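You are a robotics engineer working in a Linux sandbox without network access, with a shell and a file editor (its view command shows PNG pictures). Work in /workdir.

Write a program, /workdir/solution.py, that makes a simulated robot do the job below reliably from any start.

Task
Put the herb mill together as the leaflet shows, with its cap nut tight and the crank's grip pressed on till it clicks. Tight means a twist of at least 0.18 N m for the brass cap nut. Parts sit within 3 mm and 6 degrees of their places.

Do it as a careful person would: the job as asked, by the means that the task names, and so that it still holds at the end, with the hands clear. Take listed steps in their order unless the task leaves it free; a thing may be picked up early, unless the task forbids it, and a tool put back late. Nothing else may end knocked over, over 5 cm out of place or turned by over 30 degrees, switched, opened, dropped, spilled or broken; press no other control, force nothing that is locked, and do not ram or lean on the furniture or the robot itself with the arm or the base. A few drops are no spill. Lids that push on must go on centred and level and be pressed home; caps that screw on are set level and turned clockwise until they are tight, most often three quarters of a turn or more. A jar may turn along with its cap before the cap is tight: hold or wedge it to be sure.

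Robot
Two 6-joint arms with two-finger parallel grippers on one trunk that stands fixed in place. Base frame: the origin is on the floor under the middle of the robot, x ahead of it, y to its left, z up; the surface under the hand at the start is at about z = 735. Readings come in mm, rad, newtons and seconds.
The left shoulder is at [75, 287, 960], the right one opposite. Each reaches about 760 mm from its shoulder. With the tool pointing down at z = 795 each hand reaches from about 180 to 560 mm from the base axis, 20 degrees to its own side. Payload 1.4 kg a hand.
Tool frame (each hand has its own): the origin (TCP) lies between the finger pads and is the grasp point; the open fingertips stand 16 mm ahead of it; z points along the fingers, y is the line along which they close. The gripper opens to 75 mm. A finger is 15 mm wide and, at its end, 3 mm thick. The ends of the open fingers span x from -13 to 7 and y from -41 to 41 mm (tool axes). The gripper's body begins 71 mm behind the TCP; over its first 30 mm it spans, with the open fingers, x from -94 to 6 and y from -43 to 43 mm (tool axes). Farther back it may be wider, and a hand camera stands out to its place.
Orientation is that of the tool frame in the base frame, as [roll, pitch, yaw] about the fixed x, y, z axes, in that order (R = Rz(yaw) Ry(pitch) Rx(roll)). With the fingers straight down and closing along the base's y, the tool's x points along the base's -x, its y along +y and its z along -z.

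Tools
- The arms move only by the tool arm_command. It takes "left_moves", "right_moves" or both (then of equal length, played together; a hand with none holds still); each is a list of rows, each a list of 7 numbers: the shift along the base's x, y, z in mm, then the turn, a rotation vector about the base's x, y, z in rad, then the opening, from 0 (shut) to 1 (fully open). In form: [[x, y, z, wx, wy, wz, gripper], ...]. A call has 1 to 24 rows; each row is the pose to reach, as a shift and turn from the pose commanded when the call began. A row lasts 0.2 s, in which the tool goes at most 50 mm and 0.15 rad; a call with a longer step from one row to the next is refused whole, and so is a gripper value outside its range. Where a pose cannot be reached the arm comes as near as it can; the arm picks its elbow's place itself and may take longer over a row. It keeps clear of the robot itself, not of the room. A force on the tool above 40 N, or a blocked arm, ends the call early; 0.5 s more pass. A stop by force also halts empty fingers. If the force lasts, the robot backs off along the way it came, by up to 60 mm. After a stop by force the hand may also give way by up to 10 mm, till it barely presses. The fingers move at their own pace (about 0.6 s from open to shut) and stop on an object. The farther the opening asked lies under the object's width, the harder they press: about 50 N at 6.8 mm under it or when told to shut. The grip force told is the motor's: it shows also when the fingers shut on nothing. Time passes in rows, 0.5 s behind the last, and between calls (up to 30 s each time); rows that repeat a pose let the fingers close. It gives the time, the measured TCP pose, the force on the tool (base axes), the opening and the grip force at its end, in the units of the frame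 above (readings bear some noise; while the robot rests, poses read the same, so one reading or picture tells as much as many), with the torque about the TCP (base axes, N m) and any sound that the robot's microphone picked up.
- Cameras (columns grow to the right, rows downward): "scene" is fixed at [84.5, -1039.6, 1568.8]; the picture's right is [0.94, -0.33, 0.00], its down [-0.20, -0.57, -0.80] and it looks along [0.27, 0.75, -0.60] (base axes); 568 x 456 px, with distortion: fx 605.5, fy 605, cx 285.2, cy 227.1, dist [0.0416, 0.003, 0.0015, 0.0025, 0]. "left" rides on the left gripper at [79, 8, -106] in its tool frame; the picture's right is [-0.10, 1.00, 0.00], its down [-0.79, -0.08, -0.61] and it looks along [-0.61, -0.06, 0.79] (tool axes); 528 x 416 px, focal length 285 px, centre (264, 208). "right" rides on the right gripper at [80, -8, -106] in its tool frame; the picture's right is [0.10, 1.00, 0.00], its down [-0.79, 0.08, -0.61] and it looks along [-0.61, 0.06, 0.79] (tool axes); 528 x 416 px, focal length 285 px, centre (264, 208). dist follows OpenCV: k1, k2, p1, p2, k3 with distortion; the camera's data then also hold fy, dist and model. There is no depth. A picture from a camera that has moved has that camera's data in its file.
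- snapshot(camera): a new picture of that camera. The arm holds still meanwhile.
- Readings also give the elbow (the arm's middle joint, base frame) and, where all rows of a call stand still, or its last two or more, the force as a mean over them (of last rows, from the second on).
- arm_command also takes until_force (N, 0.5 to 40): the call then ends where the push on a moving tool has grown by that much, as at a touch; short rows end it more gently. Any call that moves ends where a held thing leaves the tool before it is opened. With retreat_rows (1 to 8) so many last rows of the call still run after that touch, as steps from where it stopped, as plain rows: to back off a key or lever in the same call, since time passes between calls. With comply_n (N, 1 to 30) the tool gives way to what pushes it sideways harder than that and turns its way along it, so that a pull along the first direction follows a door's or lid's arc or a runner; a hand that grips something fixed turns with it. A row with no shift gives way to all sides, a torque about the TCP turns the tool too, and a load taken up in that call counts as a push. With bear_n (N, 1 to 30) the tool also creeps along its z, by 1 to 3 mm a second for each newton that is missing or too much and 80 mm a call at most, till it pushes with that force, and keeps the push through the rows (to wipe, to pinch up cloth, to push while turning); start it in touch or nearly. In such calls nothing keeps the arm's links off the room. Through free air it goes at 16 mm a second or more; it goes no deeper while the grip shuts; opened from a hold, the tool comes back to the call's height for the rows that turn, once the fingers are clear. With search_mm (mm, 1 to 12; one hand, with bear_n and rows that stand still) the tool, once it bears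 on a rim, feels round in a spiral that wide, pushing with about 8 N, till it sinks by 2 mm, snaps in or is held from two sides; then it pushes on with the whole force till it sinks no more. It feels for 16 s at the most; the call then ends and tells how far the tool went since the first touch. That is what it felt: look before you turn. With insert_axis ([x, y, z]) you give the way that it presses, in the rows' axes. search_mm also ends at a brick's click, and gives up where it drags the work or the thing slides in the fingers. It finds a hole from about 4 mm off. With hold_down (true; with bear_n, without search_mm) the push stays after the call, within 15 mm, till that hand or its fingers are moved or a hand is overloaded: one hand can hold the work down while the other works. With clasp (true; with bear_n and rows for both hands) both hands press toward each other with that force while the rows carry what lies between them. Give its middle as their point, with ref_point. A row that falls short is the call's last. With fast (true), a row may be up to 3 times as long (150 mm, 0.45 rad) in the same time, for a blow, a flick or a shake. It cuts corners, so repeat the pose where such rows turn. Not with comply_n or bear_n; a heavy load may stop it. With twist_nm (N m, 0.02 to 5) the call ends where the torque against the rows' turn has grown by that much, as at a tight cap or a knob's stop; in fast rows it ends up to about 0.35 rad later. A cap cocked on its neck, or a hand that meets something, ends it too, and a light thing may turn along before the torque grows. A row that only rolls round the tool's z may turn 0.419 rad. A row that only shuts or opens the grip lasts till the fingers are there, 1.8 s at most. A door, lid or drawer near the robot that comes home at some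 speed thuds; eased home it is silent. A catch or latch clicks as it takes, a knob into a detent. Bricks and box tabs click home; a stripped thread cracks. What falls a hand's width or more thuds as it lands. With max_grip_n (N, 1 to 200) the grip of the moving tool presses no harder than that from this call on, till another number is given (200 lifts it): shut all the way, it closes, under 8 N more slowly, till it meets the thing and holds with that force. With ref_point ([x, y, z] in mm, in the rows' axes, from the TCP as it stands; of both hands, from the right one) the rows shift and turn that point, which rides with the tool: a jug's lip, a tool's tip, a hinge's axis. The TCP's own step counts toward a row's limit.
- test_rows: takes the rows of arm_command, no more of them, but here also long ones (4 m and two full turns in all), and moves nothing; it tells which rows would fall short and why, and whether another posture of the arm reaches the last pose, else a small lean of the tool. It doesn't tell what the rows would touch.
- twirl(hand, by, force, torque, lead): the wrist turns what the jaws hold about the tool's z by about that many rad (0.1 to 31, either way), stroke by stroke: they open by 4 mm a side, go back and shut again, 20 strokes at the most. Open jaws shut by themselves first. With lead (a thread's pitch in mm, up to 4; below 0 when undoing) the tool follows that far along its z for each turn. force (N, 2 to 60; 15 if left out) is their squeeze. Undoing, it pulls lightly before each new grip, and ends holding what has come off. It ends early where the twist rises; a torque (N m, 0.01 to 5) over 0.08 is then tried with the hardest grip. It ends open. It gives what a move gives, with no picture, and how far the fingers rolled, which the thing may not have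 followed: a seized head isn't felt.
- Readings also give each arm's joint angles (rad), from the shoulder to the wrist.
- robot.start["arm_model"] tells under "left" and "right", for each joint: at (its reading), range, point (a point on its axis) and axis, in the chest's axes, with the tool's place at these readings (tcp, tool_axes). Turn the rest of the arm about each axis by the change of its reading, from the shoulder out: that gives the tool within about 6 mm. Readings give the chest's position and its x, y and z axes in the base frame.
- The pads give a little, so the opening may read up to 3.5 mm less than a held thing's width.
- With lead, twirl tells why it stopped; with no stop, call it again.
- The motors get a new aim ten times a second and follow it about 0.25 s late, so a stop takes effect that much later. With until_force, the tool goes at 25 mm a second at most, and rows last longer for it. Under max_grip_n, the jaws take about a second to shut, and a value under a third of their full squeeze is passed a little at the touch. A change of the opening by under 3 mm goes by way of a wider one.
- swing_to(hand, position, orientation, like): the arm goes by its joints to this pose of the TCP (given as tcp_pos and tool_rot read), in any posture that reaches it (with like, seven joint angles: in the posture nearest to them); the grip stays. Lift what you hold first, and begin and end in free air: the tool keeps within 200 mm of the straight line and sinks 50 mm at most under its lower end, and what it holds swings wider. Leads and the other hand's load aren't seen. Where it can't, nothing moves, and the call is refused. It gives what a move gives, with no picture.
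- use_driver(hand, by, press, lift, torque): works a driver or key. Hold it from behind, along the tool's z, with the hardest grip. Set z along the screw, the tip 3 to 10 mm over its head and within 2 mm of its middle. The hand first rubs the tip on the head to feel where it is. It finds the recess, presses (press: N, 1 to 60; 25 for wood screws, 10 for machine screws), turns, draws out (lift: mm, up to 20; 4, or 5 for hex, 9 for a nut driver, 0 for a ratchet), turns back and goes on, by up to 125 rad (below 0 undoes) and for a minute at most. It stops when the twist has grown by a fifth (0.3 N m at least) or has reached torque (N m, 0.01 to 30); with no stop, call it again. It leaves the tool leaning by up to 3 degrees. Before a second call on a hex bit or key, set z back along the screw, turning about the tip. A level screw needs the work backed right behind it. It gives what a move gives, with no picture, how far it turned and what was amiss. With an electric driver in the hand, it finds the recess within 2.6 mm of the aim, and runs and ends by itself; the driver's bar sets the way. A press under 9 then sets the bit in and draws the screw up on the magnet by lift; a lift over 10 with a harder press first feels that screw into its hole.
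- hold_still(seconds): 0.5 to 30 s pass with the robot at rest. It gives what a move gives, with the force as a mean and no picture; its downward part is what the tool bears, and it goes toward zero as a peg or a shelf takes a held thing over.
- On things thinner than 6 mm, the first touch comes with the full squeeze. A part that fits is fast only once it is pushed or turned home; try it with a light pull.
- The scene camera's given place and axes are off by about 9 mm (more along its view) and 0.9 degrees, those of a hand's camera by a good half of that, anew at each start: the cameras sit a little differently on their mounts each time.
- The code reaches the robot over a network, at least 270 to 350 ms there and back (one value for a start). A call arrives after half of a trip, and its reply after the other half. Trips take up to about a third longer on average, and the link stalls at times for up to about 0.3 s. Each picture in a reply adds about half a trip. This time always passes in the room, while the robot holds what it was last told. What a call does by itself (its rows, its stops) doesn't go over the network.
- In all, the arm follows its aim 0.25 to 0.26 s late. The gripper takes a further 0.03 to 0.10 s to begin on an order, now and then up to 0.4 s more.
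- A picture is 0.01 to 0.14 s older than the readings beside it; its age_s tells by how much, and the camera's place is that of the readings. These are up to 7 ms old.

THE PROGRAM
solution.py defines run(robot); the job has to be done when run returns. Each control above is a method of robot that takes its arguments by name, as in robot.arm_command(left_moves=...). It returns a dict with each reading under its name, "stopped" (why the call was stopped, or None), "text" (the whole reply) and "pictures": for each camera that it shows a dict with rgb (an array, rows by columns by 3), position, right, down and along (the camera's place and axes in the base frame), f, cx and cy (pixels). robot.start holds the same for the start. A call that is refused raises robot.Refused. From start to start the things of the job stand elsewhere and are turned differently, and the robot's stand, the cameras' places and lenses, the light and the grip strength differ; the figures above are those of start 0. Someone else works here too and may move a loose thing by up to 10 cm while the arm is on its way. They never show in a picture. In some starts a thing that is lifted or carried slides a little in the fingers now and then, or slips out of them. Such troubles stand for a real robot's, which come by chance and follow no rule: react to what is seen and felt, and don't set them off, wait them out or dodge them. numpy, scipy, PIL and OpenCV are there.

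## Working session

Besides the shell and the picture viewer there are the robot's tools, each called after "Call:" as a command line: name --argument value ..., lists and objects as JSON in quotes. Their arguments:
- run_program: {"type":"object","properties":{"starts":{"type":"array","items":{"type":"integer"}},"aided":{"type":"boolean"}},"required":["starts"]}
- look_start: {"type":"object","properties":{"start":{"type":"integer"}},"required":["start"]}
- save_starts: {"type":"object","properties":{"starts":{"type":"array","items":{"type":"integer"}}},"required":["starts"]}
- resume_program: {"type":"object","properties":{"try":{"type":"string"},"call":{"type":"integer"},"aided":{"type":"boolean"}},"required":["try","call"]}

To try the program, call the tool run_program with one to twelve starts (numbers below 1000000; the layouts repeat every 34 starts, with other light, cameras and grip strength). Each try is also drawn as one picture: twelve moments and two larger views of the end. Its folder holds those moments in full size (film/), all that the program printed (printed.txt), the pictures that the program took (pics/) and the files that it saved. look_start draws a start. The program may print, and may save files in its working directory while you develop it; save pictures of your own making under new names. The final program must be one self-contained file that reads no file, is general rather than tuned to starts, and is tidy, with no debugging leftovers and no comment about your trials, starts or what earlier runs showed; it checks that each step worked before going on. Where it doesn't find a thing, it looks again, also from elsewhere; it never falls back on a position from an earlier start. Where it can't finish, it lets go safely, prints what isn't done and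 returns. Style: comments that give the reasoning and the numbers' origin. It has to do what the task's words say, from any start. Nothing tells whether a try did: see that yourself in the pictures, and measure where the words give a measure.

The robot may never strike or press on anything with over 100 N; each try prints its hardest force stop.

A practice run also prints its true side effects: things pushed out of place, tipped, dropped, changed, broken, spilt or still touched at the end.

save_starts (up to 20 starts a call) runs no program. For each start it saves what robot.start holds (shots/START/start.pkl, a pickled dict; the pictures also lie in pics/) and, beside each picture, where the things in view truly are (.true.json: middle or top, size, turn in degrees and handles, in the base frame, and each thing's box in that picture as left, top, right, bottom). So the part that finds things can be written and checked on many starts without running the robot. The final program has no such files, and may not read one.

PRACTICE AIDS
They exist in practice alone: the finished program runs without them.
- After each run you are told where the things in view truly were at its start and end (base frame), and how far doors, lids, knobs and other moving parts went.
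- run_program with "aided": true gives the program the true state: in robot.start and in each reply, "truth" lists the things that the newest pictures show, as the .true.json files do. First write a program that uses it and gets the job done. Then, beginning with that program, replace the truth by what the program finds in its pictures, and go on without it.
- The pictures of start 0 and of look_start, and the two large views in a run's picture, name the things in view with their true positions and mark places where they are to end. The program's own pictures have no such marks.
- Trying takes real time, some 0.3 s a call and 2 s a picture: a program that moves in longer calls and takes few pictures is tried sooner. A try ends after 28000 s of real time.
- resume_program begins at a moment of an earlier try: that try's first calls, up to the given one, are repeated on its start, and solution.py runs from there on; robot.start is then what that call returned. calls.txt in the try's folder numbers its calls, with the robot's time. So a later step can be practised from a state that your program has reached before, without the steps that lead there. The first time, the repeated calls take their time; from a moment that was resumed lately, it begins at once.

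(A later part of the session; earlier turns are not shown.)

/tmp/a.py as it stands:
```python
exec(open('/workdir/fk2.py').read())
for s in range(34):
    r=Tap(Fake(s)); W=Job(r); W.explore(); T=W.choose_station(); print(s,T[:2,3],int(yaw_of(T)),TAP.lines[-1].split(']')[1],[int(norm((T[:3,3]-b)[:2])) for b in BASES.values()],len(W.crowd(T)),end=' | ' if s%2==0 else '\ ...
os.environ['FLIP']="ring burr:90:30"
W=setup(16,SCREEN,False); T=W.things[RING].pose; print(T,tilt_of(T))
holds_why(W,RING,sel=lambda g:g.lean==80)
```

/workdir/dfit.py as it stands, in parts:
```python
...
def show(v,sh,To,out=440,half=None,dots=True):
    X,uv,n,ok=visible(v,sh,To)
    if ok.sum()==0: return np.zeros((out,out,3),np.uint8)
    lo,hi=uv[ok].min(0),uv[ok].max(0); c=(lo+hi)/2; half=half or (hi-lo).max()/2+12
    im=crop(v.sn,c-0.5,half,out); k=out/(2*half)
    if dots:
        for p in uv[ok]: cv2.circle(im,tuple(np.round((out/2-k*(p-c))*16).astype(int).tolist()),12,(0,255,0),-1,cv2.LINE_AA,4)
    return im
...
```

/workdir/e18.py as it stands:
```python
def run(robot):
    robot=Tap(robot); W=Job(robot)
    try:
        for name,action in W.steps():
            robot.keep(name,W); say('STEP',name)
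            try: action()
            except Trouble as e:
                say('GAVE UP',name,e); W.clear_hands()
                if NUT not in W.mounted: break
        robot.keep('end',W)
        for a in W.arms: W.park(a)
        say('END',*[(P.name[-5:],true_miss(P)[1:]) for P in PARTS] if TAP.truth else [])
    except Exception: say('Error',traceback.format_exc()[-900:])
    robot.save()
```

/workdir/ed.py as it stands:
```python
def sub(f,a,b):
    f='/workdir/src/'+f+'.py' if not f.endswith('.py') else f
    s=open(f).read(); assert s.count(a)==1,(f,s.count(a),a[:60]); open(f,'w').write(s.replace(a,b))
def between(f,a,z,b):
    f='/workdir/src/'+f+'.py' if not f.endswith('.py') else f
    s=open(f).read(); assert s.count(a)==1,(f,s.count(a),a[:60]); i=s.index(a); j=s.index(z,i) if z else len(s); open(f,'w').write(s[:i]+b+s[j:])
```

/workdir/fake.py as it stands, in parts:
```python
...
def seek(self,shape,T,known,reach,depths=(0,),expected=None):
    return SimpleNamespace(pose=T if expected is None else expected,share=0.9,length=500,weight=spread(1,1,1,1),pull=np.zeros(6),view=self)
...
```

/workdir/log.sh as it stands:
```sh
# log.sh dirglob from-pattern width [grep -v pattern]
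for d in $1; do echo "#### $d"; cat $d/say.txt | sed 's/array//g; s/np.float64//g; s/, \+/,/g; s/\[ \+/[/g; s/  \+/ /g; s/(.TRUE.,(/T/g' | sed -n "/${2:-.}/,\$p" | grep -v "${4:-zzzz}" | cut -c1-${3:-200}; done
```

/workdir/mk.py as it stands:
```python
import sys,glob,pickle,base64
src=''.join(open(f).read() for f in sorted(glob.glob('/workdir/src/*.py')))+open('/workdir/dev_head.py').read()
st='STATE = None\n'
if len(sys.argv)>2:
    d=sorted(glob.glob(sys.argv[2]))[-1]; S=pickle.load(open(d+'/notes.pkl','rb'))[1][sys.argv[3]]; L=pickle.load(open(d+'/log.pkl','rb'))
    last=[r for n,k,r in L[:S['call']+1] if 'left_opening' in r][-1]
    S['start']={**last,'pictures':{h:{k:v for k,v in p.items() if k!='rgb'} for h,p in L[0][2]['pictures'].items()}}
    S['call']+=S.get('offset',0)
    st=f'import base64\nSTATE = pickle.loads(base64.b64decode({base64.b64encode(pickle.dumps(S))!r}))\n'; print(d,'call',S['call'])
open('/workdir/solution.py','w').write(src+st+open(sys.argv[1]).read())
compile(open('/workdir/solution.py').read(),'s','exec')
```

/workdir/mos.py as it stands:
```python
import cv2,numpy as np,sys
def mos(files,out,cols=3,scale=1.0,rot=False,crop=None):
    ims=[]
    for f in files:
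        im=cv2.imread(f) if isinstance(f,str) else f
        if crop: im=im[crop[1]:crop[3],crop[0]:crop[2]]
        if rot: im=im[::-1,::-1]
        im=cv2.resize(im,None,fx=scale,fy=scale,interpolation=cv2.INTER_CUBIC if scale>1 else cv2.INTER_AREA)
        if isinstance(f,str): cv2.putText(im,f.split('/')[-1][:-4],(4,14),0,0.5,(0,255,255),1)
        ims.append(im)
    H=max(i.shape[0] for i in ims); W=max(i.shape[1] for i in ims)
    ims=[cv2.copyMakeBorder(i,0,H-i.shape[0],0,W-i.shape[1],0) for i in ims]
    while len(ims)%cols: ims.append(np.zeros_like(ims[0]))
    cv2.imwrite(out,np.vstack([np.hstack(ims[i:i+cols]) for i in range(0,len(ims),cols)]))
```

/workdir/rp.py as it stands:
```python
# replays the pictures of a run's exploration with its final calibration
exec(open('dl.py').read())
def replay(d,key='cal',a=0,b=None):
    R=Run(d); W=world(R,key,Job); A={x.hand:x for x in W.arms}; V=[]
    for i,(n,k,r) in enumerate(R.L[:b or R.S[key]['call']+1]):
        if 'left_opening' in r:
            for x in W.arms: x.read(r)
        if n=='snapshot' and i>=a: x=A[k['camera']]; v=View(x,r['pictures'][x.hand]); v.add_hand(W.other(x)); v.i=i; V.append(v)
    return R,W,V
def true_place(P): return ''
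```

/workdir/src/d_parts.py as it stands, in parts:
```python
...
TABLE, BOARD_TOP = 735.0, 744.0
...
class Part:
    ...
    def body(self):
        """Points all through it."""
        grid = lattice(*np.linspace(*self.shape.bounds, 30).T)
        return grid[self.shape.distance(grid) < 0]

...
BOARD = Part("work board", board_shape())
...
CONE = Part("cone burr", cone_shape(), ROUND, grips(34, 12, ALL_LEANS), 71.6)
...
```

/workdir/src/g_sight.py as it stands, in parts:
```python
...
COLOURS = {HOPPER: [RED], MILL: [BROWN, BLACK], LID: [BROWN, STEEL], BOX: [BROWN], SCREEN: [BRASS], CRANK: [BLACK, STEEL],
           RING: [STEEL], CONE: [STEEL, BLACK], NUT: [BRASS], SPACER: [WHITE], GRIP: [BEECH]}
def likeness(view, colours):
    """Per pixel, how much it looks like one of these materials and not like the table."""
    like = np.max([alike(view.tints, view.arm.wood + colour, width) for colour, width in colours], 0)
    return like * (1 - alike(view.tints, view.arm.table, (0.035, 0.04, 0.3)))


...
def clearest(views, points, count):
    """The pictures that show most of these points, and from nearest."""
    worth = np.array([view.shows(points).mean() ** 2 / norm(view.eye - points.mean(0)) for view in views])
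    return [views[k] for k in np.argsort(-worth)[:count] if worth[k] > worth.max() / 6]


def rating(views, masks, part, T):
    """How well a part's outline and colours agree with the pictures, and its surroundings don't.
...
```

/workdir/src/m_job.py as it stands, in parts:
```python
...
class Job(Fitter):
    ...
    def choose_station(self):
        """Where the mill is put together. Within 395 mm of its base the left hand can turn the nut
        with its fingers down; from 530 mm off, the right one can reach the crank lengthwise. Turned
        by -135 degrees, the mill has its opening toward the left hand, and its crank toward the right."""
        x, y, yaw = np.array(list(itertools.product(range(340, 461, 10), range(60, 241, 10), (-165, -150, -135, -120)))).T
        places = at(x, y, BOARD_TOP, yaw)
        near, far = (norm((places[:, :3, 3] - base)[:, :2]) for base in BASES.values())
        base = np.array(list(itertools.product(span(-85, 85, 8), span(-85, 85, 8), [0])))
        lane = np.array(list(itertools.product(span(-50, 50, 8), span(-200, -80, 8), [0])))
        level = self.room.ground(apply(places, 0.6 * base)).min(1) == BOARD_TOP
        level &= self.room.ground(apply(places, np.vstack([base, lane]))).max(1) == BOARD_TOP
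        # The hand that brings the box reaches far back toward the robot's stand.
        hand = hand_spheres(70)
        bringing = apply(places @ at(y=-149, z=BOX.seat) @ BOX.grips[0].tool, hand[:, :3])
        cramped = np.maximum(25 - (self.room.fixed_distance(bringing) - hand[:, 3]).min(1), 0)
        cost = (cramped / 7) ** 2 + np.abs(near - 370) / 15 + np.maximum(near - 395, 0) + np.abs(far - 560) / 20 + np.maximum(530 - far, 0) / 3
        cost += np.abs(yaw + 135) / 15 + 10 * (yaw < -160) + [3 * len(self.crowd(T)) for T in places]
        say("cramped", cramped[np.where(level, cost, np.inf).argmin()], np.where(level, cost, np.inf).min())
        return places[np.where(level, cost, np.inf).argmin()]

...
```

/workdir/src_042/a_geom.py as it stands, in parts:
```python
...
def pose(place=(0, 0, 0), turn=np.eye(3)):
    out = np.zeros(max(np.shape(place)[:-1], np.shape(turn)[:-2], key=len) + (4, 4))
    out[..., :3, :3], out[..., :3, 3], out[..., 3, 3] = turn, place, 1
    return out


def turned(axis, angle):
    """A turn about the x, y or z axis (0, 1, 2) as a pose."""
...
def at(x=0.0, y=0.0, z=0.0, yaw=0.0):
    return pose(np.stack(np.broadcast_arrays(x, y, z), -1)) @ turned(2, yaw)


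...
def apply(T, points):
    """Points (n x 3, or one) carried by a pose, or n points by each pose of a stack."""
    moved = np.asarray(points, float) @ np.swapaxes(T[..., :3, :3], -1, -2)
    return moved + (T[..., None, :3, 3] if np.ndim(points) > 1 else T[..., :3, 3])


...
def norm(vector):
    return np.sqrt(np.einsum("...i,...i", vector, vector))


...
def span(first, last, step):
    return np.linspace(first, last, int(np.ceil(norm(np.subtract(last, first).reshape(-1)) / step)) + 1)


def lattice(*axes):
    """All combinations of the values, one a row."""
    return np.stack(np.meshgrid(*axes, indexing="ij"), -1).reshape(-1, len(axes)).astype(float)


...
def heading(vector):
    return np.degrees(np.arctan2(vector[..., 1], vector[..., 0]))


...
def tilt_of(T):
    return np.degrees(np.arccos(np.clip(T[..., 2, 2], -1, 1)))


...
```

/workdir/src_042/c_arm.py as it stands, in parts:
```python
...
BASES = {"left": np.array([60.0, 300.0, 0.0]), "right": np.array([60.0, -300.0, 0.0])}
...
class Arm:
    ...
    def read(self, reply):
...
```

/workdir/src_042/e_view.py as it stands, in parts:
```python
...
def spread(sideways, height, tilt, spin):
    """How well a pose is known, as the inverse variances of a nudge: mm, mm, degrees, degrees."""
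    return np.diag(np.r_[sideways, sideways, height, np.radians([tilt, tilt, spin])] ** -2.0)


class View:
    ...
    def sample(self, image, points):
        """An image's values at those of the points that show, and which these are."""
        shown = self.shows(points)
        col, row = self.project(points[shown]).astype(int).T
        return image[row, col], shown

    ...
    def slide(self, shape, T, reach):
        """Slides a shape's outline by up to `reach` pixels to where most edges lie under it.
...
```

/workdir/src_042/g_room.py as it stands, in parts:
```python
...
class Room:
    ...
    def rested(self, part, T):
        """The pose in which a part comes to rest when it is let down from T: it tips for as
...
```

```bash
cd /workdir; export OPENBLAS_NUM_THREADS=1; python3 - <<'E'
exec(open('/workdir/ed.py').read())
between('m_job','        x, y, yaw = np.array(list(itertools.product(range(340','        level = self','''        x, y, yaw = lattice(range(340, 461, 10), range(60, 241, 10), span(-150, -120, 7.5)).T
        places = at(x, y, BOARD_TOP, yaw)
        near, far = (norm((places[:, :3, 3] - base)[:, :2]) for base in BASES.values())
        # The board's peg must be neither under the base nor in the box's way.
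        base, lane = lattice(span(-78, 78, 8), span(-78, 78, 8), [0]), lattice(span(-48, 48, 8), span(-160, -80, 8), [0])
''')
sub('m_job','0.6 * base','0.65 * base')
sub('m_job',' + 10 * (yaw < -160)','')
E
python3 mk.py e18.py; sed -i '/^os.environ/,$d' /tmp/a.py; python3 /tmp/a.py | cut -c1-200 | head -32
```

```text
0 [440. 210.] -150  cramped 0.00 6.17 [390, 636] 0 | 1 [400. 100.] -135  cramped 2.25 8.16 [394, 524] 1
2 [420. 140.] -135  cramped 0.00 5.02 [393, 568] 1 | 3 [380.  70.] -150  cramped 0.00 25.75 [394, 489] 2
4 [390. 120.] -150  cramped 0.00 5.69 [375, 534] 1 | 5 [410. 140.] -135  cramped 0.00 4.10 [384, 562] 1
6 [400. 150.] -135  cramped 2.25 6.41 [371, 564] 2 | 7 [430. 170.] -150  cramped 0.00 13.39 [392, 598] 3
8 [390. 160.] -150  cramped 0.00 2.08 [358, 566] 0 | 9 [400. 150.] -135  cramped 2.25 3.41 [371, 564] 1
10 [410. 140.] -135  cramped 0.00 4.10 [384, 562] 1 | 11 [430. 190.] -150  cramped 10.88 13.18 [386, 614] 2
12 [400. 160.] -135  cramped 2.25 3.86 [367, 572] 1 | 13 [400. 150.] -135  cramped 2.25 3.41 [371, 564] 1
14 [400. 140.] -135  cramped 2.25 3.68 [375, 556] 1 | 15 [400. 140.] -135  cramped 2.25 6.68 [375, 556] 2
16 [400. 140.] -142  cramped 0.00 1.08 [375, 556] 0 | 17 [400. 150.] -135  cramped 2.25 6.41 [371, 564] 2
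18 [420. 210.] -142  cramped 0.00 6.78 [371, 624] 1 | 19 [400. 150.] -135  cramped 2.25 3.41 [371, 564] 1
20 [400. 150.] -135  cramped 2.25 6.41 [371, 564] 2 | 21 [420. 160.] -150  cramped 0.00 9.29 [386, 584] 2
22 [400. 150.] -135  cramped 2.25 3.41 [371, 564] 1 | 23 [410. 190.] -135  cramped 0.00 2.32 [366, 602] 0
24 [400. 150.] -135  cramped 2.25 0.41 [371, 564] 0 | 25 [430. 150.] -135  cramped 0.00 13.33 [399, 582] 2
26 [390. 170.] -150  cramped 0.00 8.74 [354, 574] 2 | 27 [400. 120.] -135  cramped 2.25 5.06 [384, 540] 1
28 [420. 150.] -150  cramped 0.00 6.15 [390, 576] 1 | 29 [400. 120.] -135  cramped 2.25 8.06 [384, 540] 2
30 [430. 170.] -135  cramped 0.00 6.39 [392, 598] 1 | 31 [380. 120.] -142  cramped 0.00 8.95 [367, 528] 2
32 [370. 100.] -142  cramped 6.48 27.11 [368, 506] 5 | 33 [400. 120.] -135  cramped 2.25 8.06 [384, 540] 2
```

```bash
cd /workdir; export OPENBLAS_NUM_THREADS=1; (Q=1 nohup nice -n 19 python3 -u fake.py $(seq 0 33) > /tmp/fake_all.txt 2>&1 &); sleep 3
```

```text
(no output)
```

Call:
run_program --starts '[37,52,58,65,60,55,44,66]' --aided true

```text
start 37: the program ran to its end; ended at 2448 s after 1064 calls; force stops 0; side effects: none; picture: runs/043_start37/film.png
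truly, at the start (base frame, mm): mill body middle [576.0, -154.0, 783.0], turned -11.0 degrees; brass screen middle [313.0, -66.0, 751.0], turned -35.0 degrees; ring burr middle [280.0, -153.0, 759.0], turned 6.0 degrees; cone burr middle [533.0, 23.0, 799.0], turned -3.0 degrees; red hopper middle [376.0, 42.0, 769.0], turned -168.0 degrees; hopper lid middle [468.0, -370.0, 756.0], turned 179.0 degrees; white spacer middle [551.0, 151.0, 751.0], turned -127.0 degrees; crank middle [467.0, -514.0, 757.0], turned 71.0 degrees; catch box middle [289.0, -292.0, 763.0], turned -100.0 degrees; brass cap nut middle [571.0, -294.0, 748.0], turned -54.0 degrees; crank grip middle [597.0, -383.0, 753.0], turned -54.0 degrees; mill work board middle [411.0, -134.0, 745.0], turned -90.0 degrees
truly, at the end (base frame, mm): mill body middle [407.0, 77.0, 786.0], turned -137.0 degrees; ring burr middle [407.0, 77.0, 820.0], turned -140.0 degrees; red hopper middle [406.0, 77.0, 848.0], turned -27.0 degrees; hopper lid middle [406.0, 76.0, 879.0], turned -168.0 degrees; catch box middle [392.0, 93.0, 773.0], turned -137.0 degrees; door lever middle [-11.0, 522.0, 1021.0], turned to -0.0 degrees (shut 0.0, open 40.0); mill work board middle [414.0, -132.0, 745.0], turned -90.0 degrees
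truly, parts that move: door lever turns from 0 (shut) to 40 (open) degrees: -0 at the start, -0 to -0 on the way, -0 at the end

start 52: the program ran to its end; ended at 765 s after 352 calls; force stops 0; side effects: none; picture: runs/043_start52/film.png
truly, at the start (base frame, mm): mill body middle [474.0, -33.0, 786.0], turned 15.0 degrees; brass screen middle [449.0, 258.0, 751.0], turned -9.0 degrees; ring burr middle [271.0, -169.0, 759.0], turned 31.0 degrees; cone burr middle [575.0, 150.0, 745.0], turned 95.0 degrees; red hopper middle [262.0, 124.0, 769.0], turned -134.0 degrees; hopper lid middle [498.0, -289.0, 756.0], turned -108.0 degrees; white spacer middle [305.0, -70.0, 751.0], turned -49.0 degrees; crank middle [301.0, -456.0, 757.0], turned 123.0 degrees; catch box middle [317.0, -274.0, 763.0], turned -87.0 degrees; brass cap nut middle [520.0, -466.0, 754.0], turned -72.0 degrees; crank grip middle [368.0, -429.0, 762.0], turned -87.0 degrees; mill work board middle [368.0, -122.0, 745.0], turned -87.0 degrees
truly, at the end (base frame, mm): mill body middle [420.0, 147.0, 786.0], turned -148.0 degrees; ring burr middle [420.0, 147.0, 820.0], turned 33.0 degrees; cone burr middle [575.0, 150.0, 745.0], turned 95.0 degrees; hopper lid middle [498.0, -289.0, 756.0], turned -108.0 degrees; white spacer middle [305.0, -70.0, 751.0], turned -49.0 degrees; crank middle [301.0, -456.0, 757.0], turned 123.0 degrees; catch box middle [317.0, -274.0, 763.0], turned -87.0 degrees; brass cap nut middle [520.0, -466.0, 754.0], turned -72.0 degrees; crank grip middle [368.0, -429.0, 762.0], turned -87.0 degrees; mill work board middle [368.0, -122.0, 745.0], turned -87.0 degrees
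truly, parts that move: door lever turns from 0 (shut) to 40 (open) degrees: -0 at the start, -0 to -0 on the way, -0 at the end

start 58: the program ran to its end; ended at 2486 s after 1111 calls; force stops 0; side effects: none; picture: runs/043_start58/film.png
truly, at the start (base frame, mm): mill body middle [592.0, 34.0, 782.0], turned 177.0 degrees; brass screen middle [304.0, 27.0, 751.0], turned -144.0 degrees; ring burr middle [273.0, 281.0, 759.0], turned -86.0 degrees; cone burr middle [455.0, 350.0, 799.0], turned 129.0 degrees; red hopper middle [572.0, 291.0, 767.0], turned -109.0 degrees; hopper lid middle [592.0, -169.0, 753.0], turned -28.0 degrees; white spacer middle [240.0, 201.0, 742.0], turned -51.0 degrees; crank middle [245.0, -81.0, 748.0], turned -85.0 degrees; catch box middle [307.0, -291.0, 763.0], turned -167.0 degrees; brass cap nut middle [391.0, -187.0, 754.0], turned 34.0 degrees; crank grip middle [436.0, -313.0, 762.0], turned 47.0 degrees; mill work board middle [411.0, 66.0, 745.0], turned -90.0 degrees
truly, at the end (base frame, mm): mill body middle [402.0, 162.0, 786.0], turned -133.0 degrees; ring burr middle [402.0, 161.0, 820.0], turned -135.0 degrees; red hopper middle [402.0, 161.0, 848.0], turned -163.0 degrees; hopper lid middle [401.0, 160.0, 879.0], turned -3.0 degrees; white spacer middle [401.0, 160.0, 899.0], turned 177.0 degrees; crank middle [375.0, 139.0, 919.0], turned -141.0 degrees; catch box middle [386.0, 177.0, 773.0], turned -132.0 degrees; brass cap nut middle [400.0, 159.0, 925.0], turned 51.0 degrees; crank grip middle [347.0, 116.0, 930.0], turned 80.0 degrees; mill work board middle [412.0, 67.0, 745.0], turned -90.0 degrees

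start 65: the program ran to its end; ended at 1350 s after 621 calls; force stops 0; side effects: mill ring on the floor; picture: runs/043_start65/film.png
truly, at the start (base frame, mm): mill body middle [505.0, -98.0, 786.0], turned -90.0 degrees; brass screen middle [646.0, 53.0, 742.0], turned -177.0 degrees; ring burr middle [323.0, 170.0, 759.0], turned 117.0 degrees; cone burr middle [512.0, 276.0, 799.0], turned -152.0 degrees; red hopper middle [481.0, 66.0, 769.0], turned 127.0 degrees; hopper lid middle [475.0, -347.0, 756.0], turned 10.0 degrees; white spacer middle [661.0, 116.0, 742.0], turned 88.0 degrees; crank middle [631.0, -309.0, 753.0], turned 150.0 degrees; catch box middle [340.0, -230.0, 763.0], turned -139.0 degrees; brass cap nut middle [440.0, -455.0, 754.0], turned -157.0 degrees; crank grip middle [391.0, -98.0, 762.0], turned -148.0 degrees; mill work board middle [445.0, -98.0, 745.0], turned -90.0 degrees
truly, at the end (base frame, mm): mill body middle [400.0, 97.0, 786.0], turned -132.0 degrees; brass screen middle [400.0, 97.0, 809.0], turned 105.0 degrees; ring burr middle [521.0, -205.0, 15.0], turned -53.0 degrees; cone burr middle [512.0, 276.0, 799.0], turned -152.0 degrees; red hopper middle [327.0, 373.0, 760.0], turned 62.0 degrees; hopper lid middle [475.0, -347.0, 756.0], turned 10.0 degrees; white spacer middle [661.0, 116.0, 742.0], turned 88.0 degrees; crank middle [631.0, -309.0, 753.0], turned 150.0 degrees; catch box middle [340.0, -230.0, 763.0], turned -139.0 degrees; brass cap nut middle [440.0, -455.0, 754.0], turned -157.0 degrees; crank grip middle [392.0, -98.0, 762.0], turned -148.0 degrees; mill work board middle [446.0, -98.0, 745.0], turned -90.0 degrees
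truly, parts that move: door lever turns from 0 (shut) to 40 (open) degrees: -0 at the start, -0 to -0 on the way, -0 at the end

start 60: the program ran to its end; ended at 2048 s after 902 calls; force stops 0; side effects: none; picture: runs/043_start60/film.png
truly, at the start (base frame, mm): mill body middle [315.0, -78.0, 786.0], turned -178.0 degrees; brass screen middle [240.0, 76.0, 751.0], turned 2.0 degrees; ring burr middle [406.0, 193.0, 759.0], turned 113.0 degrees; cone burr middle [190.0, -25.0, 799.0], turned 0.0 degrees; red hopper middle [268.0, 325.0, 768.0], turned -72.0 degrees; hopper lid middle [484.0, 43.0, 754.0], turned -60.0 degrees; white spacer middle [316.0, 174.0, 751.0], turned 115.0 degrees; crank middle [200.0, -353.0, 761.0], turned -69.0 degrees; catch box middle [324.0, -449.0, 763.0], turned -169.0 degrees; brass cap nut middle [281.0, -329.0, 754.0], turned -28.0 degrees; crank grip middle [419.0, -167.0, 762.0], turned -145.0 degrees; mill work board middle [313.0, -87.0, 745.0], turned -91.0 degrees
truly, at the end (base frame, mm): mill body middle [389.0, 183.0, 786.0], turned -150.0 degrees; ring burr middle [389.0, 182.0, 820.0], turned -151.0 degrees; red hopper middle [388.0, 181.0, 848.0], turned -151.0 degrees; hopper lid middle [387.0, 181.0, 879.0], turned -158.0 degrees; white spacer middle [387.0, 181.0, 899.0], turned 166.0 degrees; crank middle [356.0, 166.0, 919.0], turned -154.0 degrees; catch box middle [378.0, 201.0, 773.0], turned -150.0 degrees; crank grip middle [324.0, 150.0, 930.0], turned -40.0 degrees; mill work board middle [314.0, -86.0, 745.0], turned -91.0 degrees
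truly, parts that move: door lever turns from 0 (shut) to 40 (open) degrees: -0 at the start, -0 to -0 on the way, -0 at the end

start 55: the program ran to its end; ended at 2414 s after 1091 calls; force stops 0; side effects: none; picture: runs/043_start55/film.png
truly, at the start (base frame, mm): mill body middle [414.0, -121.0, 786.0], turned -5.0 degrees; brass screen middle [285.0, 280.0, 751.0], turned -94.0 degrees; ring burr middle [279.0, 59.0, 759.0], turned 160.0 degrees; cone burr middle [251.0, -42.0, 799.0], turned -48.0 degrees; red hopper middle [475.0, 62.0, 769.0], turned -25.0 degrees; hopper lid middle [424.0, -266.0, 756.0], turned -90.0 degrees; white spacer middle [472.0, 202.0, 751.0], turned 47.0 degrees; crank middle [306.0, -362.0, 757.0], turned -11.0 degrees; catch box middle [248.0, -247.0, 763.0], turned -162.0 degrees; brass cap nut middle [327.0, -464.0, 754.0], turned -45.0 degrees; crank grip middle [535.0, -299.0, 753.0], turned 156.0 degrees; mill work board middle [349.0, -96.0, 745.0], turned -90.0 degrees
truly, at the end (base frame, mm): mill body middle [427.0, 214.0, 786.0], turned -148.0 degrees; ring burr middle [427.0, 214.0, 820.0], turned -149.0 degrees; red hopper middle [426.0, 213.0, 848.0], turned -14.0 degrees; hopper lid middle [426.0, 212.0, 879.0], turned -4.0 degrees; crank middle [395.0, 197.0, 919.0], turned -154.0 degrees; catch box middle [415.0, 232.0, 773.0], turned -148.0 degrees; crank grip middle [363.0, 182.0, 930.0], turned -88.0 degrees; mill work board middle [350.0, -95.0, 745.0], turned -90.0 degrees

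start 44: the program ran to its end; ended at 2095 s after 952 calls; force stops 0; side effects: none; picture: runs/043_start44/film.png
truly, at the start (base frame, mm): mill body middle [563.0, 87.0, 784.0], turned -60.0 degrees; brass screen middle [342.0, 260.0, 751.0], turned -94.0 degrees; ring burr middle [316.0, 95.0, 759.0], turned -119.0 degrees; cone burr middle [280.0, 178.0, 799.0], turned -58.0 degrees; red hopper middle [538.0, 432.0, 769.0], turned -53.0 degrees; hopper lid middle [483.0, -83.0, 756.0], turned -89.0 degrees; white spacer middle [308.0, 422.0, 751.0], turned -136.0 degrees; crank middle [326.0, -190.0, 760.0], turned 163.0 degrees; catch box middle [526.0, -199.0, 763.0], turned 6.0 degrees; brass cap nut middle [344.0, -273.0, 754.0], turned 156.0 degrees; crank grip middle [442.0, -211.0, 762.0], turned 72.0 degrees; mill work board middle [405.0, 86.0, 745.0], turned -89.0 degrees
truly, at the end (base frame, mm): mill body middle [399.0, 132.0, 786.0], turned -134.0 degrees; ring burr middle [399.0, 132.0, 820.0], turned -134.0 degrees; red hopper middle [399.0, 132.0, 848.0], turned -94.0 degrees; hopper lid middle [398.0, 131.0, 879.0], turned -137.0 degrees; catch box middle [381.0, 149.0, 773.0], turned -132.0 degrees; crank grip middle [346.0, 86.0, 931.0], turned -99.0 degrees; mill work board middle [406.0, 86.0, 745.0], turned -89.0 degrees

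start 66: the program ran to its end; ended at 1079 s after 595 calls; force stops 0; side effects: none; picture: runs/043_start66/film.png
truly, at the start (base frame, mm): mill body middle [574.0, -123.0, 786.0], turned -24.0 degrees; brass screen middle [378.0, -28.0, 751.0], turned -25.0 degrees; ring burr middle [447.0, 218.0, 759.0], turned 41.0 degrees; cone burr middle [348.0, 167.0, 799.0], turned -4.0 degrees; red hopper middle [539.0, 50.0, 769.0], turned 21.0 degrees; hopper lid middle [573.0, -370.0, 756.0], turned 175.0 degrees; white spacer middle [400.0, 137.0, 751.0], turned 49.0 degrees; crank middle [438.0, -257.0, 757.0], turned -95.0 degrees; catch box middle [352.0, -184.0, 763.0], turned -151.0 degrees; brass cap nut middle [389.0, -294.0, 754.0], turned -105.0 degrees; crank grip middle [573.0, -506.0, 762.0], turned -166.0 degrees; mill work board middle [445.0, -130.0, 745.0], turned -90.0 degrees
truly, at the end (base frame, mm): mill body middle [366.0, 90.0, 786.0], turned -145.0 degrees; brass screen middle [212.0, 12.0, 53.0], turned -156.0 degrees; ring burr middle [447.0, 218.0, 759.0], turned 41.0 degrees; cone burr middle [342.0, 342.0, 790.0], turned -7.0 degrees; red hopper middle [433.0, -79.0, 769.0], turned 3.0 degrees; hopper lid middle [573.0, -370.0, 756.0], turned 175.0 degrees; white spacer middle [325.0, -76.0, 751.0], turned -87.0 degrees; crank middle [438.0, -257.0, 757.0], turned -95.0 degrees; catch box middle [352.0, -184.0, 763.0], turned -151.0 degrees; brass cap nut middle [389.0, -294.0, 754.0], turned -105.0 degrees; crank grip middle [573.0, -506.0, 762.0], turned -166.0 degrees; mill work board middle [445.0, -130.0, 745.0], turned -90.0 degrees
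truly, parts that move: door lever turns from 0 (shut) to 40 (open) degrees: -0 at the start, -0 to -0 on the way, -0 at the end
```

```bash
cd /workdir; for s in 37 52 58 65 60 55 44 66; do echo "### $s"; sh log.sh runs/043_start$s . 150 | grep -E "TROUBLE|GAVE|Error|!!" | grep -v "held thing left" | cut -c1-150 | head -14; done; grep -v station /tmp/fake_all.txt | uniq -f2 | cut -c1-100 | paste -sd' ' | sed 's/robot s [0-9]* //g; s/calls //g' | cut -c1-2500
```

```text
### 37
[883 2429/215] !! arm_command stopped in row 8 (left hand): the torque grew by the amount asked; the commanded pose is now the measured one ['stopped 
[891 2447/216] !! arm_command stopped in row 3 (left hand): the torque grew by the amount asked; the commanded pose is now the measured one ['stopped 
[899 2471/218] !! arm_command stopped in row 3 (left hand): the torque grew by the amount asked; the commanded pose is now the measured one ['stopped 
[973 2651/235] !! arm_command None ['heard: snap']
### 52
[219 562/86] TROUBLE no hand can take the cone burr where it lies 
[259 642/101] TROUBLE no hand can take the cone burr where it lies 
[272 684/113] TROUBLE no hand can take the cone burr where it lies 
[319 780/137] TROUBLE no hand can take the cone burr where it lies 
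[332 803/144] TROUBLE no hand can take the cone burr where it lies 
[345 830/151] TROUBLE no hand can take the cone burr where it lies 
[348 833/151] GAVE UP putting the cone burr in place no hand can take the cone burr where it lies
### 58
[402 920/118] !! arm_command None ["right hand out of reach,approached as far as the arm can: row 5 (row 5: the arm would meet the robot's body; short
[404 922/118] !! arm_command None ["right hand out of reach,approached as far as the arm can: row 4 (row 4: the arm would meet the robot's body; short
[414 932/119] !! arm_command None ["right hand out of reach,approached as far as the arm can: row 1 (row 1: the arm would meet the robot's body; short
[415 933/119] !! arm_command None ["right hand out of reach,approached as far as the arm can: row 1 (row 1: the arm would meet the robot's body; short
[420 938/119] !! arm_command None ["right hand out of reach,approached as far as the arm can: row 1 (row 1: the arm would meet the robot's body; short
[421 939/119] !! arm_command None ["right hand out of reach,approached as far as the arm can: row 4 (row 4: the arm would meet the robot's body; short
[422 939/119] !! arm_command None ["right hand out of reach,approached as far as the arm can: row 1 (row 1: the arm would meet the robot's body; short
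[423 940/119] !! arm_command None ["right hand out of reach,approached as far as the arm can: row 2 (row 2: the arm would meet the robot's body; short
[424 941/119] !! arm_command None ["right hand out of reach,approached as far as the arm can: row 2 (row 2: the arm would meet the robot's body; short
[427 943/119] !! arm_command None ['right hand out of reach,approached as far as the arm can: row 4 (row 4: the arm would meet the other arm; short by
[765 1883/189] !! arm_command stopped in row 7 (left hand): the torque grew by the amount asked; the commanded pose is now the measured one ['stopped 
[773 1903/190] !! arm_command stopped in row 3 (left hand): the torque grew by the amount asked; the commanded pose is now the measured one ['stopped 
[975 2471/245] TROUBLE the crank grip does not go down to its seat 
[1025 2586/256] !! arm_command None ['heard: snap']
### 65
[89 263/51] TROUBLE the ring burr slipped out of the fingers 
[125 348/69] !! arm_command None ['heard: thud']
[227 528/85] TROUBLE the ring burr is not where it was 
[306 691/123] TROUBLE the ring burr is not to be found 
[383 833/156] TROUBLE the ring burr is not to be found 
[460 956/190] TROUBLE the ring burr is not to be found 
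[537 1092/225] TROUBLE the ring burr is not to be found 
[614 1210/257] TROUBLE the ring burr is not to be found 
[617 1214/257] GAVE UP putting the ring burr in place the ring burr is not to be found
### 60
[499 1255/162] TROUBLE the brass cap nut is not where it was 
[711 1925/200] !! arm_command stopped in row 4 (left hand): the torque grew by the amount asked; the commanded pose is now the measured one ['stopped 
[719 1945/201] !! arm_command stopped in row 3 (left hand): the torque grew by the amount asked; the commanded pose is now the measured one ['stopped 
[735 2015/202] !! arm_command None ["left hand out of reach,approached as far as the arm can: row 1 (row 1: the arm can't take that pose from this pos
[747 2050/202] !! arm_command None ["right hand out of reach,approached as far as the arm can: row 6 (row 6: the arm would meet the robot's body; shor
[809 2184/224] !! arm_command None ['heard: snap']
### 55
[887 2387/227] !! arm_command stopped in row 11 (left hand): the torque grew by the amount asked; the commanded pose is now the measured one ['stopped
[895 2408/228] !! arm_command stopped in row 3 (left hand): the torque grew by the amount asked; the commanded pose is now the measured one ['stopped 
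[903 2426/230] !! arm_command stopped in row 3 (left hand): the torque grew by the amount asked; the commanded pose is now the measured one ['stopped 
[940 2542/237] TROUBLE the crank grip is not where it was 
[996 2647/251] !! arm_command None ['heard: snap']
### 44
[776 1989/195] !! arm_command stopped in row 5 (left hand): the torque grew by the amount asked; the commanded pose is now the measured one ['stopped 
[784 2007/196] !! arm_command stopped in row 3 (left hand): the torque grew by the amount asked; the commanded pose is now the measured one ['stopped 
[856 2200/213] !! arm_command None ['heard: snap']
### 66
[99 258/41] !! arm_command None ['heard: thud']
[241 597/62] TROUBLE the brass screen is not where it was 
[312 709/65] TROUBLE the brass screen is not to be found 
[381 803/68] TROUBLE the brass screen is not to be found 
[450 893/71] TROUBLE the brass screen is not to be found 
[478 930/72] !! arm_command None ['right hand out of reach,approached as far as the arm can: row 4 (row 4: joint 4 at its end (1 is at the shoulder); 
[519 984/74] TROUBLE the brass screen is not to be found 
[588 1082/77] TROUBLE the brass screen is not to be found 
[591 1086/77] GAVE UP putting the brass screen in place the brass screen is not to be found
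## 0 720 cpu 56 ## 1 819 cpu 36 ## 2 695 cpu 61 ## 3 1119 cpu 122 ## 4 685 cpu 118 ## 5 716 cpu 39 ## 6 703 cpu 48 ## 7 732 cpu 44 ## 8 676 cpu 38 ## 9 668 cpu 56 ## 10 694 cpu 54 ## 11 742 cpu 89 ## 12 667 cpu 48 ## 13 711 cpu 58 [22 3/576] == draw mill right 40 inf [-47.9   0.    1.2  -0.   -0.1  -0. ] ## 14 687 cpu 44 ## 15 704 cpu 45 ## 16 655 cpu 23 ## 17 689 cpu 44 ## 18 708 cpu 85 ## 19 646 cpu 39 ## 20 734 cpu 53 [41 13/856] == draw mill right 50 inf [-47.9 -50.    1.8  -0.   -0.1  -0. ] ## 21 710 cpu 49 ## 22 689 cpu 46 ## 23 661 cpu 39 ## 24 695 cpu 58 [4 3/1014] == draw mill left 40 inf [-47.6  49.9   2.5  -0.   -0.1   0. ] ## 25 713 cpu 72 ## 26 725 cpu 68 ## 27 710 cpu 41 ## 28 717 cpu 60 ## 29 702 cpu 26 ## 30 685 cpu 37 [22 5/1318] == draw mill left 40 inf [-47.   50.1   0.4   0.   -0.1  -0. ] ## 31 702 cpu 41 ## 32 171 cpu 62 [96 23/1414] TROUBLE no hand can take the mill body from where it lies to where it belongs  [166 63/1453] GAVE UP setting up the mill body no hand can take the mill body from where it lies to  ## 33 725 cpu 43
```

```bash
cd /workdir; sh log.sh runs/043_start65 'STEP setting' 130 'crept\|found off' | head -22;  sh log.sh runs/043_start66 'STEP setting' 130 'crept\|found off' | head -10; sh log.sh runs/043_start52 'STEP setting' 130 'crept\|found off\|aim' | head -24; sh log.sh runs/043_start52 . 130 | grep -i "cone" | head -5
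```

```text
#### runs/043_start65
[73 194/37] STEP setting up the mill body
[73 195/37] cramped 2.25 8.77
[73 195/37] station [400. 110. 744.] -135 ['ring burr','red hopper']
[73 222/50] == ring burr left lean 0 final True 0.00 [249.6 -60. 735. ]
[86 255/51] took [-0.1 0.3 -0.8 -0. 1.9 0.6] 54.70
[88 259/51] lifted 0.7802196 [-0.1 0.3 0.1 -0.1 -0.1 0.1]
[89 263/51] !! arm_command stopped in row 16 (left hand): the held thing left the tool; the commanded pose is now the measured one
[89 263/51] TROUBLE the ring burr slipped out of the fingers 
[99 281/53] seen ring burr 0.60 (([316.9,89.7,760.3]),74,0) ('TRUE',[315.0,83.0,759.0],71.0,0)
[103 291/55] seen ring burr 0.70 (([316.9,90. ,760.9]),72,0) ('TRUE',[315.0,83.0,759.0],71.0,0)
[103 313/68] == ring burr left lean 0 final True 0.00 [249.6 -60. 735. ]
[117 335/68] took [0.3 0.1 0.4 0.3 -0.1 0.5] 54.90
[119 338/68] lifted 0.79625833 [-0.2 0.4 -0. -0.2 -0.1 0.1]
[125 348/69] !! arm_command None ['heard: thud']
[126 351/70] == red hopper left lean 0 final True 0.00 [325.1 380. 735. ]
[143 372/71] took [-1.4 0.2 -0.2 0.6 -0.3 0.1] 2.90
[145 376/71] SLID [2.5 2.5 -0.9 -0.3 0.1 2.3] 0.4674292 0.7124682 T[-167.,-24.,-60.]),-137.0,2)
[145 376/71] lifted 0.7124682 [-4. 0.4 1.5 -0.2 0.2 -2.6]
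[152 388/71] == mill body right lean 30 final True 3.00 [400. 110. 744.]
[163 405/73] took [0.2 -0.1 -0.9 -0.2 0.5 0. ] 7.70
[165 409/73] lifted 0.7813964 [-1. 0.6 0.2 -0.3 -0.5 0.2]
#### runs/043_start66
[75 205/38] STEP setting up the mill body
[75 206/38] cramped 6.48 21.42
[75 206/38] station [370. 110. 744.] -142 ['brass screen','cone burr','red hopper','white spacer']
[75 209/40] == brass screen left lean 0 final True 0.00 [257.7 -60. 735. ]
[90 238/41] took [-0.2 0.6 -0.3 0.8 1. 0.3] 16.20
[92 243/41] lifted 0.8572714 [0.1 -0.2 0. -0.1 -0. -0. ]
[99 258/41] !! arm_command None ['heard: thud']
[100 264/43] == cone burr left lean 0 final True 0.00 [332.4 360. 735. ]
[111 284/43] took [1.2 -0.2 0.3 0.5 -0.4 -0.3] 10.90
#### runs/043_start52
[74 269/62] STEP setting up the mill body
[74 271/62] cramped 0.00 6.02
[74 271/62] station [420. 140. 744.] -150 ['brass screen']
[74 277/64] == brass screen left lean 0 final True 0.00 [317.3 0. 744. ]
[90 310/65] took [0.5 -0.9 -1.5 0.3 -0.1 -0.4] 16.30
[92 313/65] lifted 0.6552199 [-0.1 1.3 0.2 -0.4 0.2 -0.4]
[100 332/66] == mill body left lean -20 final True 5.30 [420. 140. 744.]
[114 352/67] took [0.6 -0. -0.1 -0.2 0.3 0.4] 7.40
[116 356/67] lifted 0.95049554 [0.8 2.4 0.4 -1. 0.4 -1.1]
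[119 365/67] SLID [-1.3 5.7 -0.2 4.4 1.7 2.7] 0.54080856 0.8474035 T[0.,0.,0.]),0.0,3)
[128 381/68] seen mill body 0.51 (([421.3,136.7,785.5]),-149,0) ('TRUE',[420.0,147.0,786.0],-148.0,0)
[128 381/68] mill [0.8 -3.6 -0.3 -0.4 0.7 0.7] ('TRUE',[420.0,147.0,786.0],-148.0,0)
[128 381/68] STEP putting the brass screen in place
[128 383/69] == brass screen left lean 10 final True 1.00 [421.5 136.9 801.5]
[146 405/69] took [0.8 -0.8 0.3 0.2 0.2 -0.5] 15.90
[148 408/70] lifted 0.77304965 [-0.1 1.4 0.2 -0.2 -0.1 0.2]
[171 459/73] pressed [0.3 0.2 0.4 -0. 0.2 0. ] [-1.3 -0.3 3.8] {'body': 79} T[-0.3,1.4,0. ]),6.0,1)
[176 469/75] sits? brass screen 0.83 0.29 [0.3 0.5 0.3 0.3 -1.5 0. ] T[-0.3,1.4,0. ]),6.0,0)
[176 469/75] STEP putting the ring burr in place
[176 470/76] == ring burr left lean -10 final True 1.13 [420.3 135.4 803.9]
[190 488/76] took [0.1 0. 1.1 -0.3 -0.9 -0.3] 54.40
[192 491/77] lifted 0.7164434 [0.3 1.7 0.3 -0.8 0.3 -0.8]
[214 547/84] pressed [-0.2 0.5 0.7 0.3 1.5 -0. ] [4.6 -0.1 4.9] {'body': 90,'burr': 64} T[0. ,0. ,-0.2]),-179.0,1)
[33 117/27] seen cone burr 0.44 (([574.8,145.3,741.3]),12,97) ('TRUE',[575.0,150.0,745.0],95.0,97)
[74 233/49] seen cone burr 0.29 (([565.1,142.3,744.5]),9,97) ('TRUE',[575.0,150.0,745.0],95.0,97)
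[74 269/62] seen cone burr 0.31 (([681.6,27.5,747.1]),-63,94) ('TRUE',[575.0,150.0,745.0],95.0,97)
[219 562/86] STEP putting the cone burr in place
[219 562/86] TROUBLE no hand can take the cone burr where it lies 
```

View /workdir/runs/043_start66/film.png

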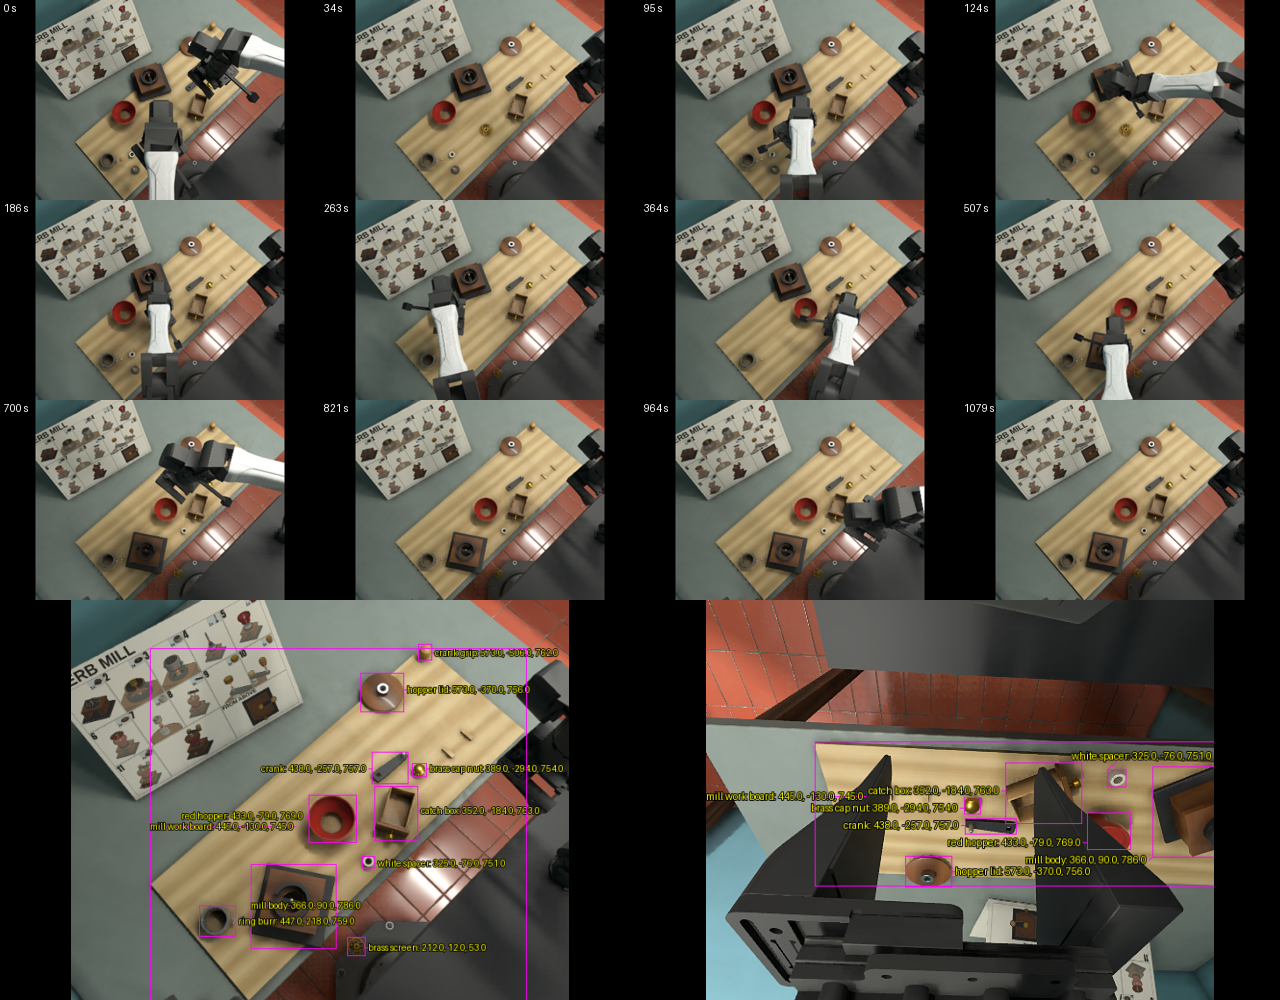

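```bash
cd /workdir; export OPENBLAS_NUM_THREADS=1; cat dv.py | head -30; cat > /tmp/a.py <<'E'
exec(open('/workdir/rp.py').read())
R,W,V=replay('runs/043_start52','setting up the mill body',0,75)
T=W.room.rested(CONE,at(574.5,143,745,11)@turned(1,97)@pose(-CONE.middle))
good=clearest(V,apply(T,CONE.body[::len(CONE.body)//20]),6); ims=[]
for v in V: v.blockers=[(o.shape,t.pose) for o,t in W.things.items() if o not in (CONE,BOARD)]
masks={v:likeness(v,COLOURS[CONE]) for v in V}
for v in good:
    f=v.seek(CONE.shape,T,spread(8,2,6,8),10); m,_=v.slide(CONE.shape,f.pose,4)
    like,_=v.sample(masks[v],apply(f.pose,CONE.body[::len(CONE.body)//100]))
    ims.append(show(v,[(CONE.shape,f.pose)],330,text=f"{v.i} sh{f.share:.2f} m{m:.2f} like{like.mean():.2f} r{rating([v],masks,CONE,f.pose):.2f}"))
    print(v.i,apply(f.pose,CONE.middle),heading(f.pose[:3,2]),tilt_of(f.pose))
cv2.imwrite('v/a.png',np.vstack([np.hstack(ims[:3]),np.hstack((ims+ims)[3:6])]))
print(rating(good,masks,CONE,T))
E
python3 /tmp/a.py
```

```text
import pickle,numpy as np,cv2,glob
from mos import mos
np.set_printoptions(precision=2,suppress=True,linewidth=200)
def load(d):
    L=sum((pickle.load(open(f,'rb')) for f in sorted(glob.glob(sorted(glob.glob(d))[-1]+'/log*.pkl'))),[])
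    for n,k,r in L:
        for h,p in r.get('pictures',{}).items():
            if p.get('png') is not None: r['pictures'][h]=Lazy(p)
    return L
class Lazy(dict):
    def __getitem__(s,k): return cv2.imdecode(s.get('png'),1) if k=='rgb' else dict.__getitem__(s,k)
def snaps(L):
    out=[]
    for i,(n,k,r) in enumerate(L):
        if 'left_opening' in r: last=r
        if n=='snapshot':
            p=r['pictures'][k['camera']]; out.append(dict(tag=k.get('tag',''),cam=k['camera'],pic=p,r=last,i=i))
    return out
def proj(p,X):
    X=np.asarray(X,float)-p['position']; z=X@p['along']
    return np.stack([p['cx']+p['f']*(X@p['right'])/z,p['cy']+p['f']*(X@p['down'])/z],-1)
def crop(s,c,half,out,gamma=0.7):
    im=s['pic']['rgb'][:,:,::-1]
    k=out/(2*half)
    M=np.array([[-k,0,out/2+k*c[0]],[0,-k,out/2+k*c[1]]])
    im=cv2.warpAffine(np.ascontiguousarray(im),M,(out,out),flags=cv2.INTER_CUBIC)
    im=(255*(im/255.)**gamma).astype(np.uint8)
    cv2.putText(im,f"{s['i']} {s['tag']}",(4,14),0,0.5,(0,255,255),1)
    return im
45 [574.3 143.  745.3] 11.520842934206902 96.12183118514152
52 [572.8 142.9 743. ] 11.773826501298567 100.15649258447866
38 [567.1 142.3 741.3] 9.700585156632103 98.813123609279
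40 [571.7 141.7 745. ] 11.226825643607748 97.7968284410687
47 [571.6 145.  745.4] 7.893106818807375 94.35157118080124
50 [576.4 144.6 743.4] 9.087501531175617 97.7209334218934
0.11797515473066728
```

View /workdir/v/a.png

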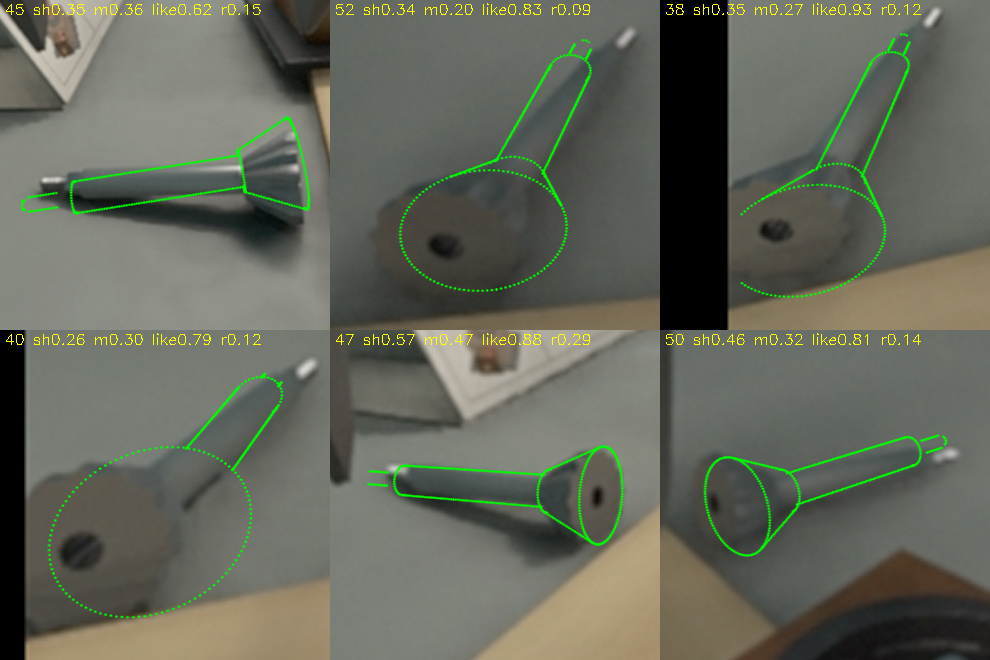

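```bash
cd /workdir; export OPENBLAS_NUM_THREADS=1; cat > /tmp/a.py <<'E'
exec(open('/workdir/rp.py').read())
R,W,V=replay('runs/043_start52','setting up the mill body',0,75)
T0=W.room.rested(CONE,at(574.5,143,745,11)@turned(1,97)@pose(-CONE.middle))
good=clearest(V,apply(T0,CONE.body[::len(CONE.body)//20]),6); ims=[]
for v in V: v.blockers=[(o.shape,t.pose) for o,t in W.things.items() if o not in (CONE,BOARD)]
masks={v:likeness(v,COLOURS[CONE]) for v in V}
c=apply(T0,CONE.middle); res=[]
for x,y,h in lattice(range(-12,13,4),range(-9,10,3),range(-12,5,2)):
    T=at(c[0]+x,c[1]+y,0,h)@at(-c[0],-c[1])@T0
    res.append((sum(v.slide(CONE.shape,T,3)[0] for v in good),x,y,h,T))
res.sort(key=lambda r:-r[0]); print([tuple(np.round(r[:4],2).tolist()) for r in res[:8]]); T=res[0][4]
for v in good:
    f=v.seek(CONE.shape,T,spread(4,2,1,3),4); m,_=v.slide(CONE.shape,f.pose,4)
    ims.append(show(v,[(CONE.shape,f.pose)],330,text=f"{v.i} sh{f.share:.2f} m{m:.2f} r{rating([v],masks,CONE,f.pose):.2f}"))
    print(v.i,apply(f.pose,CONE.middle),heading(f.pose[:3,2]),tilt_of(f.pose))
cv2.imwrite('v/a.png',np.vstack([np.hstack(ims[:3]),np.hstack((ims+ims)[3:6])]))
print(rating(good,masks,CONE,T))
E
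python3 /tmp/a.py
```

```text
[(2.57, 0.0, -3.0, -12.0), (2.54, 0.0, 0.0, -12.0), (2.5, 0.0, 0.0, -10.0), (2.49, -4.0, -3.0, -12.0), (2.48, 0.0, -3.0, -10.0), (2.46, -8.0, -3.0, -12.0), (2.43, -4.0, -6.0, -12.0), (2.42, -4.0, -3.0, -10.0)]
45 [573.9 137.8 742.6] 0.06698805486557334 96.14883840589513
52 [574.3 140.  742.3] -1.3726624063940218 97.67021117699862
38 [574.3 141.7 743.5] -2.2948897052237283 96.64100742318283
40 [573.6 143.4 744.1] -0.6527795431675493 97.30693904047686
47 [573.4 137.6 742. ] 0.27274678531264107 96.94346741407166
50 [572.7 141.7 743.4] 0.41418977997933865 98.12268464115178
0.4228447040447364
```

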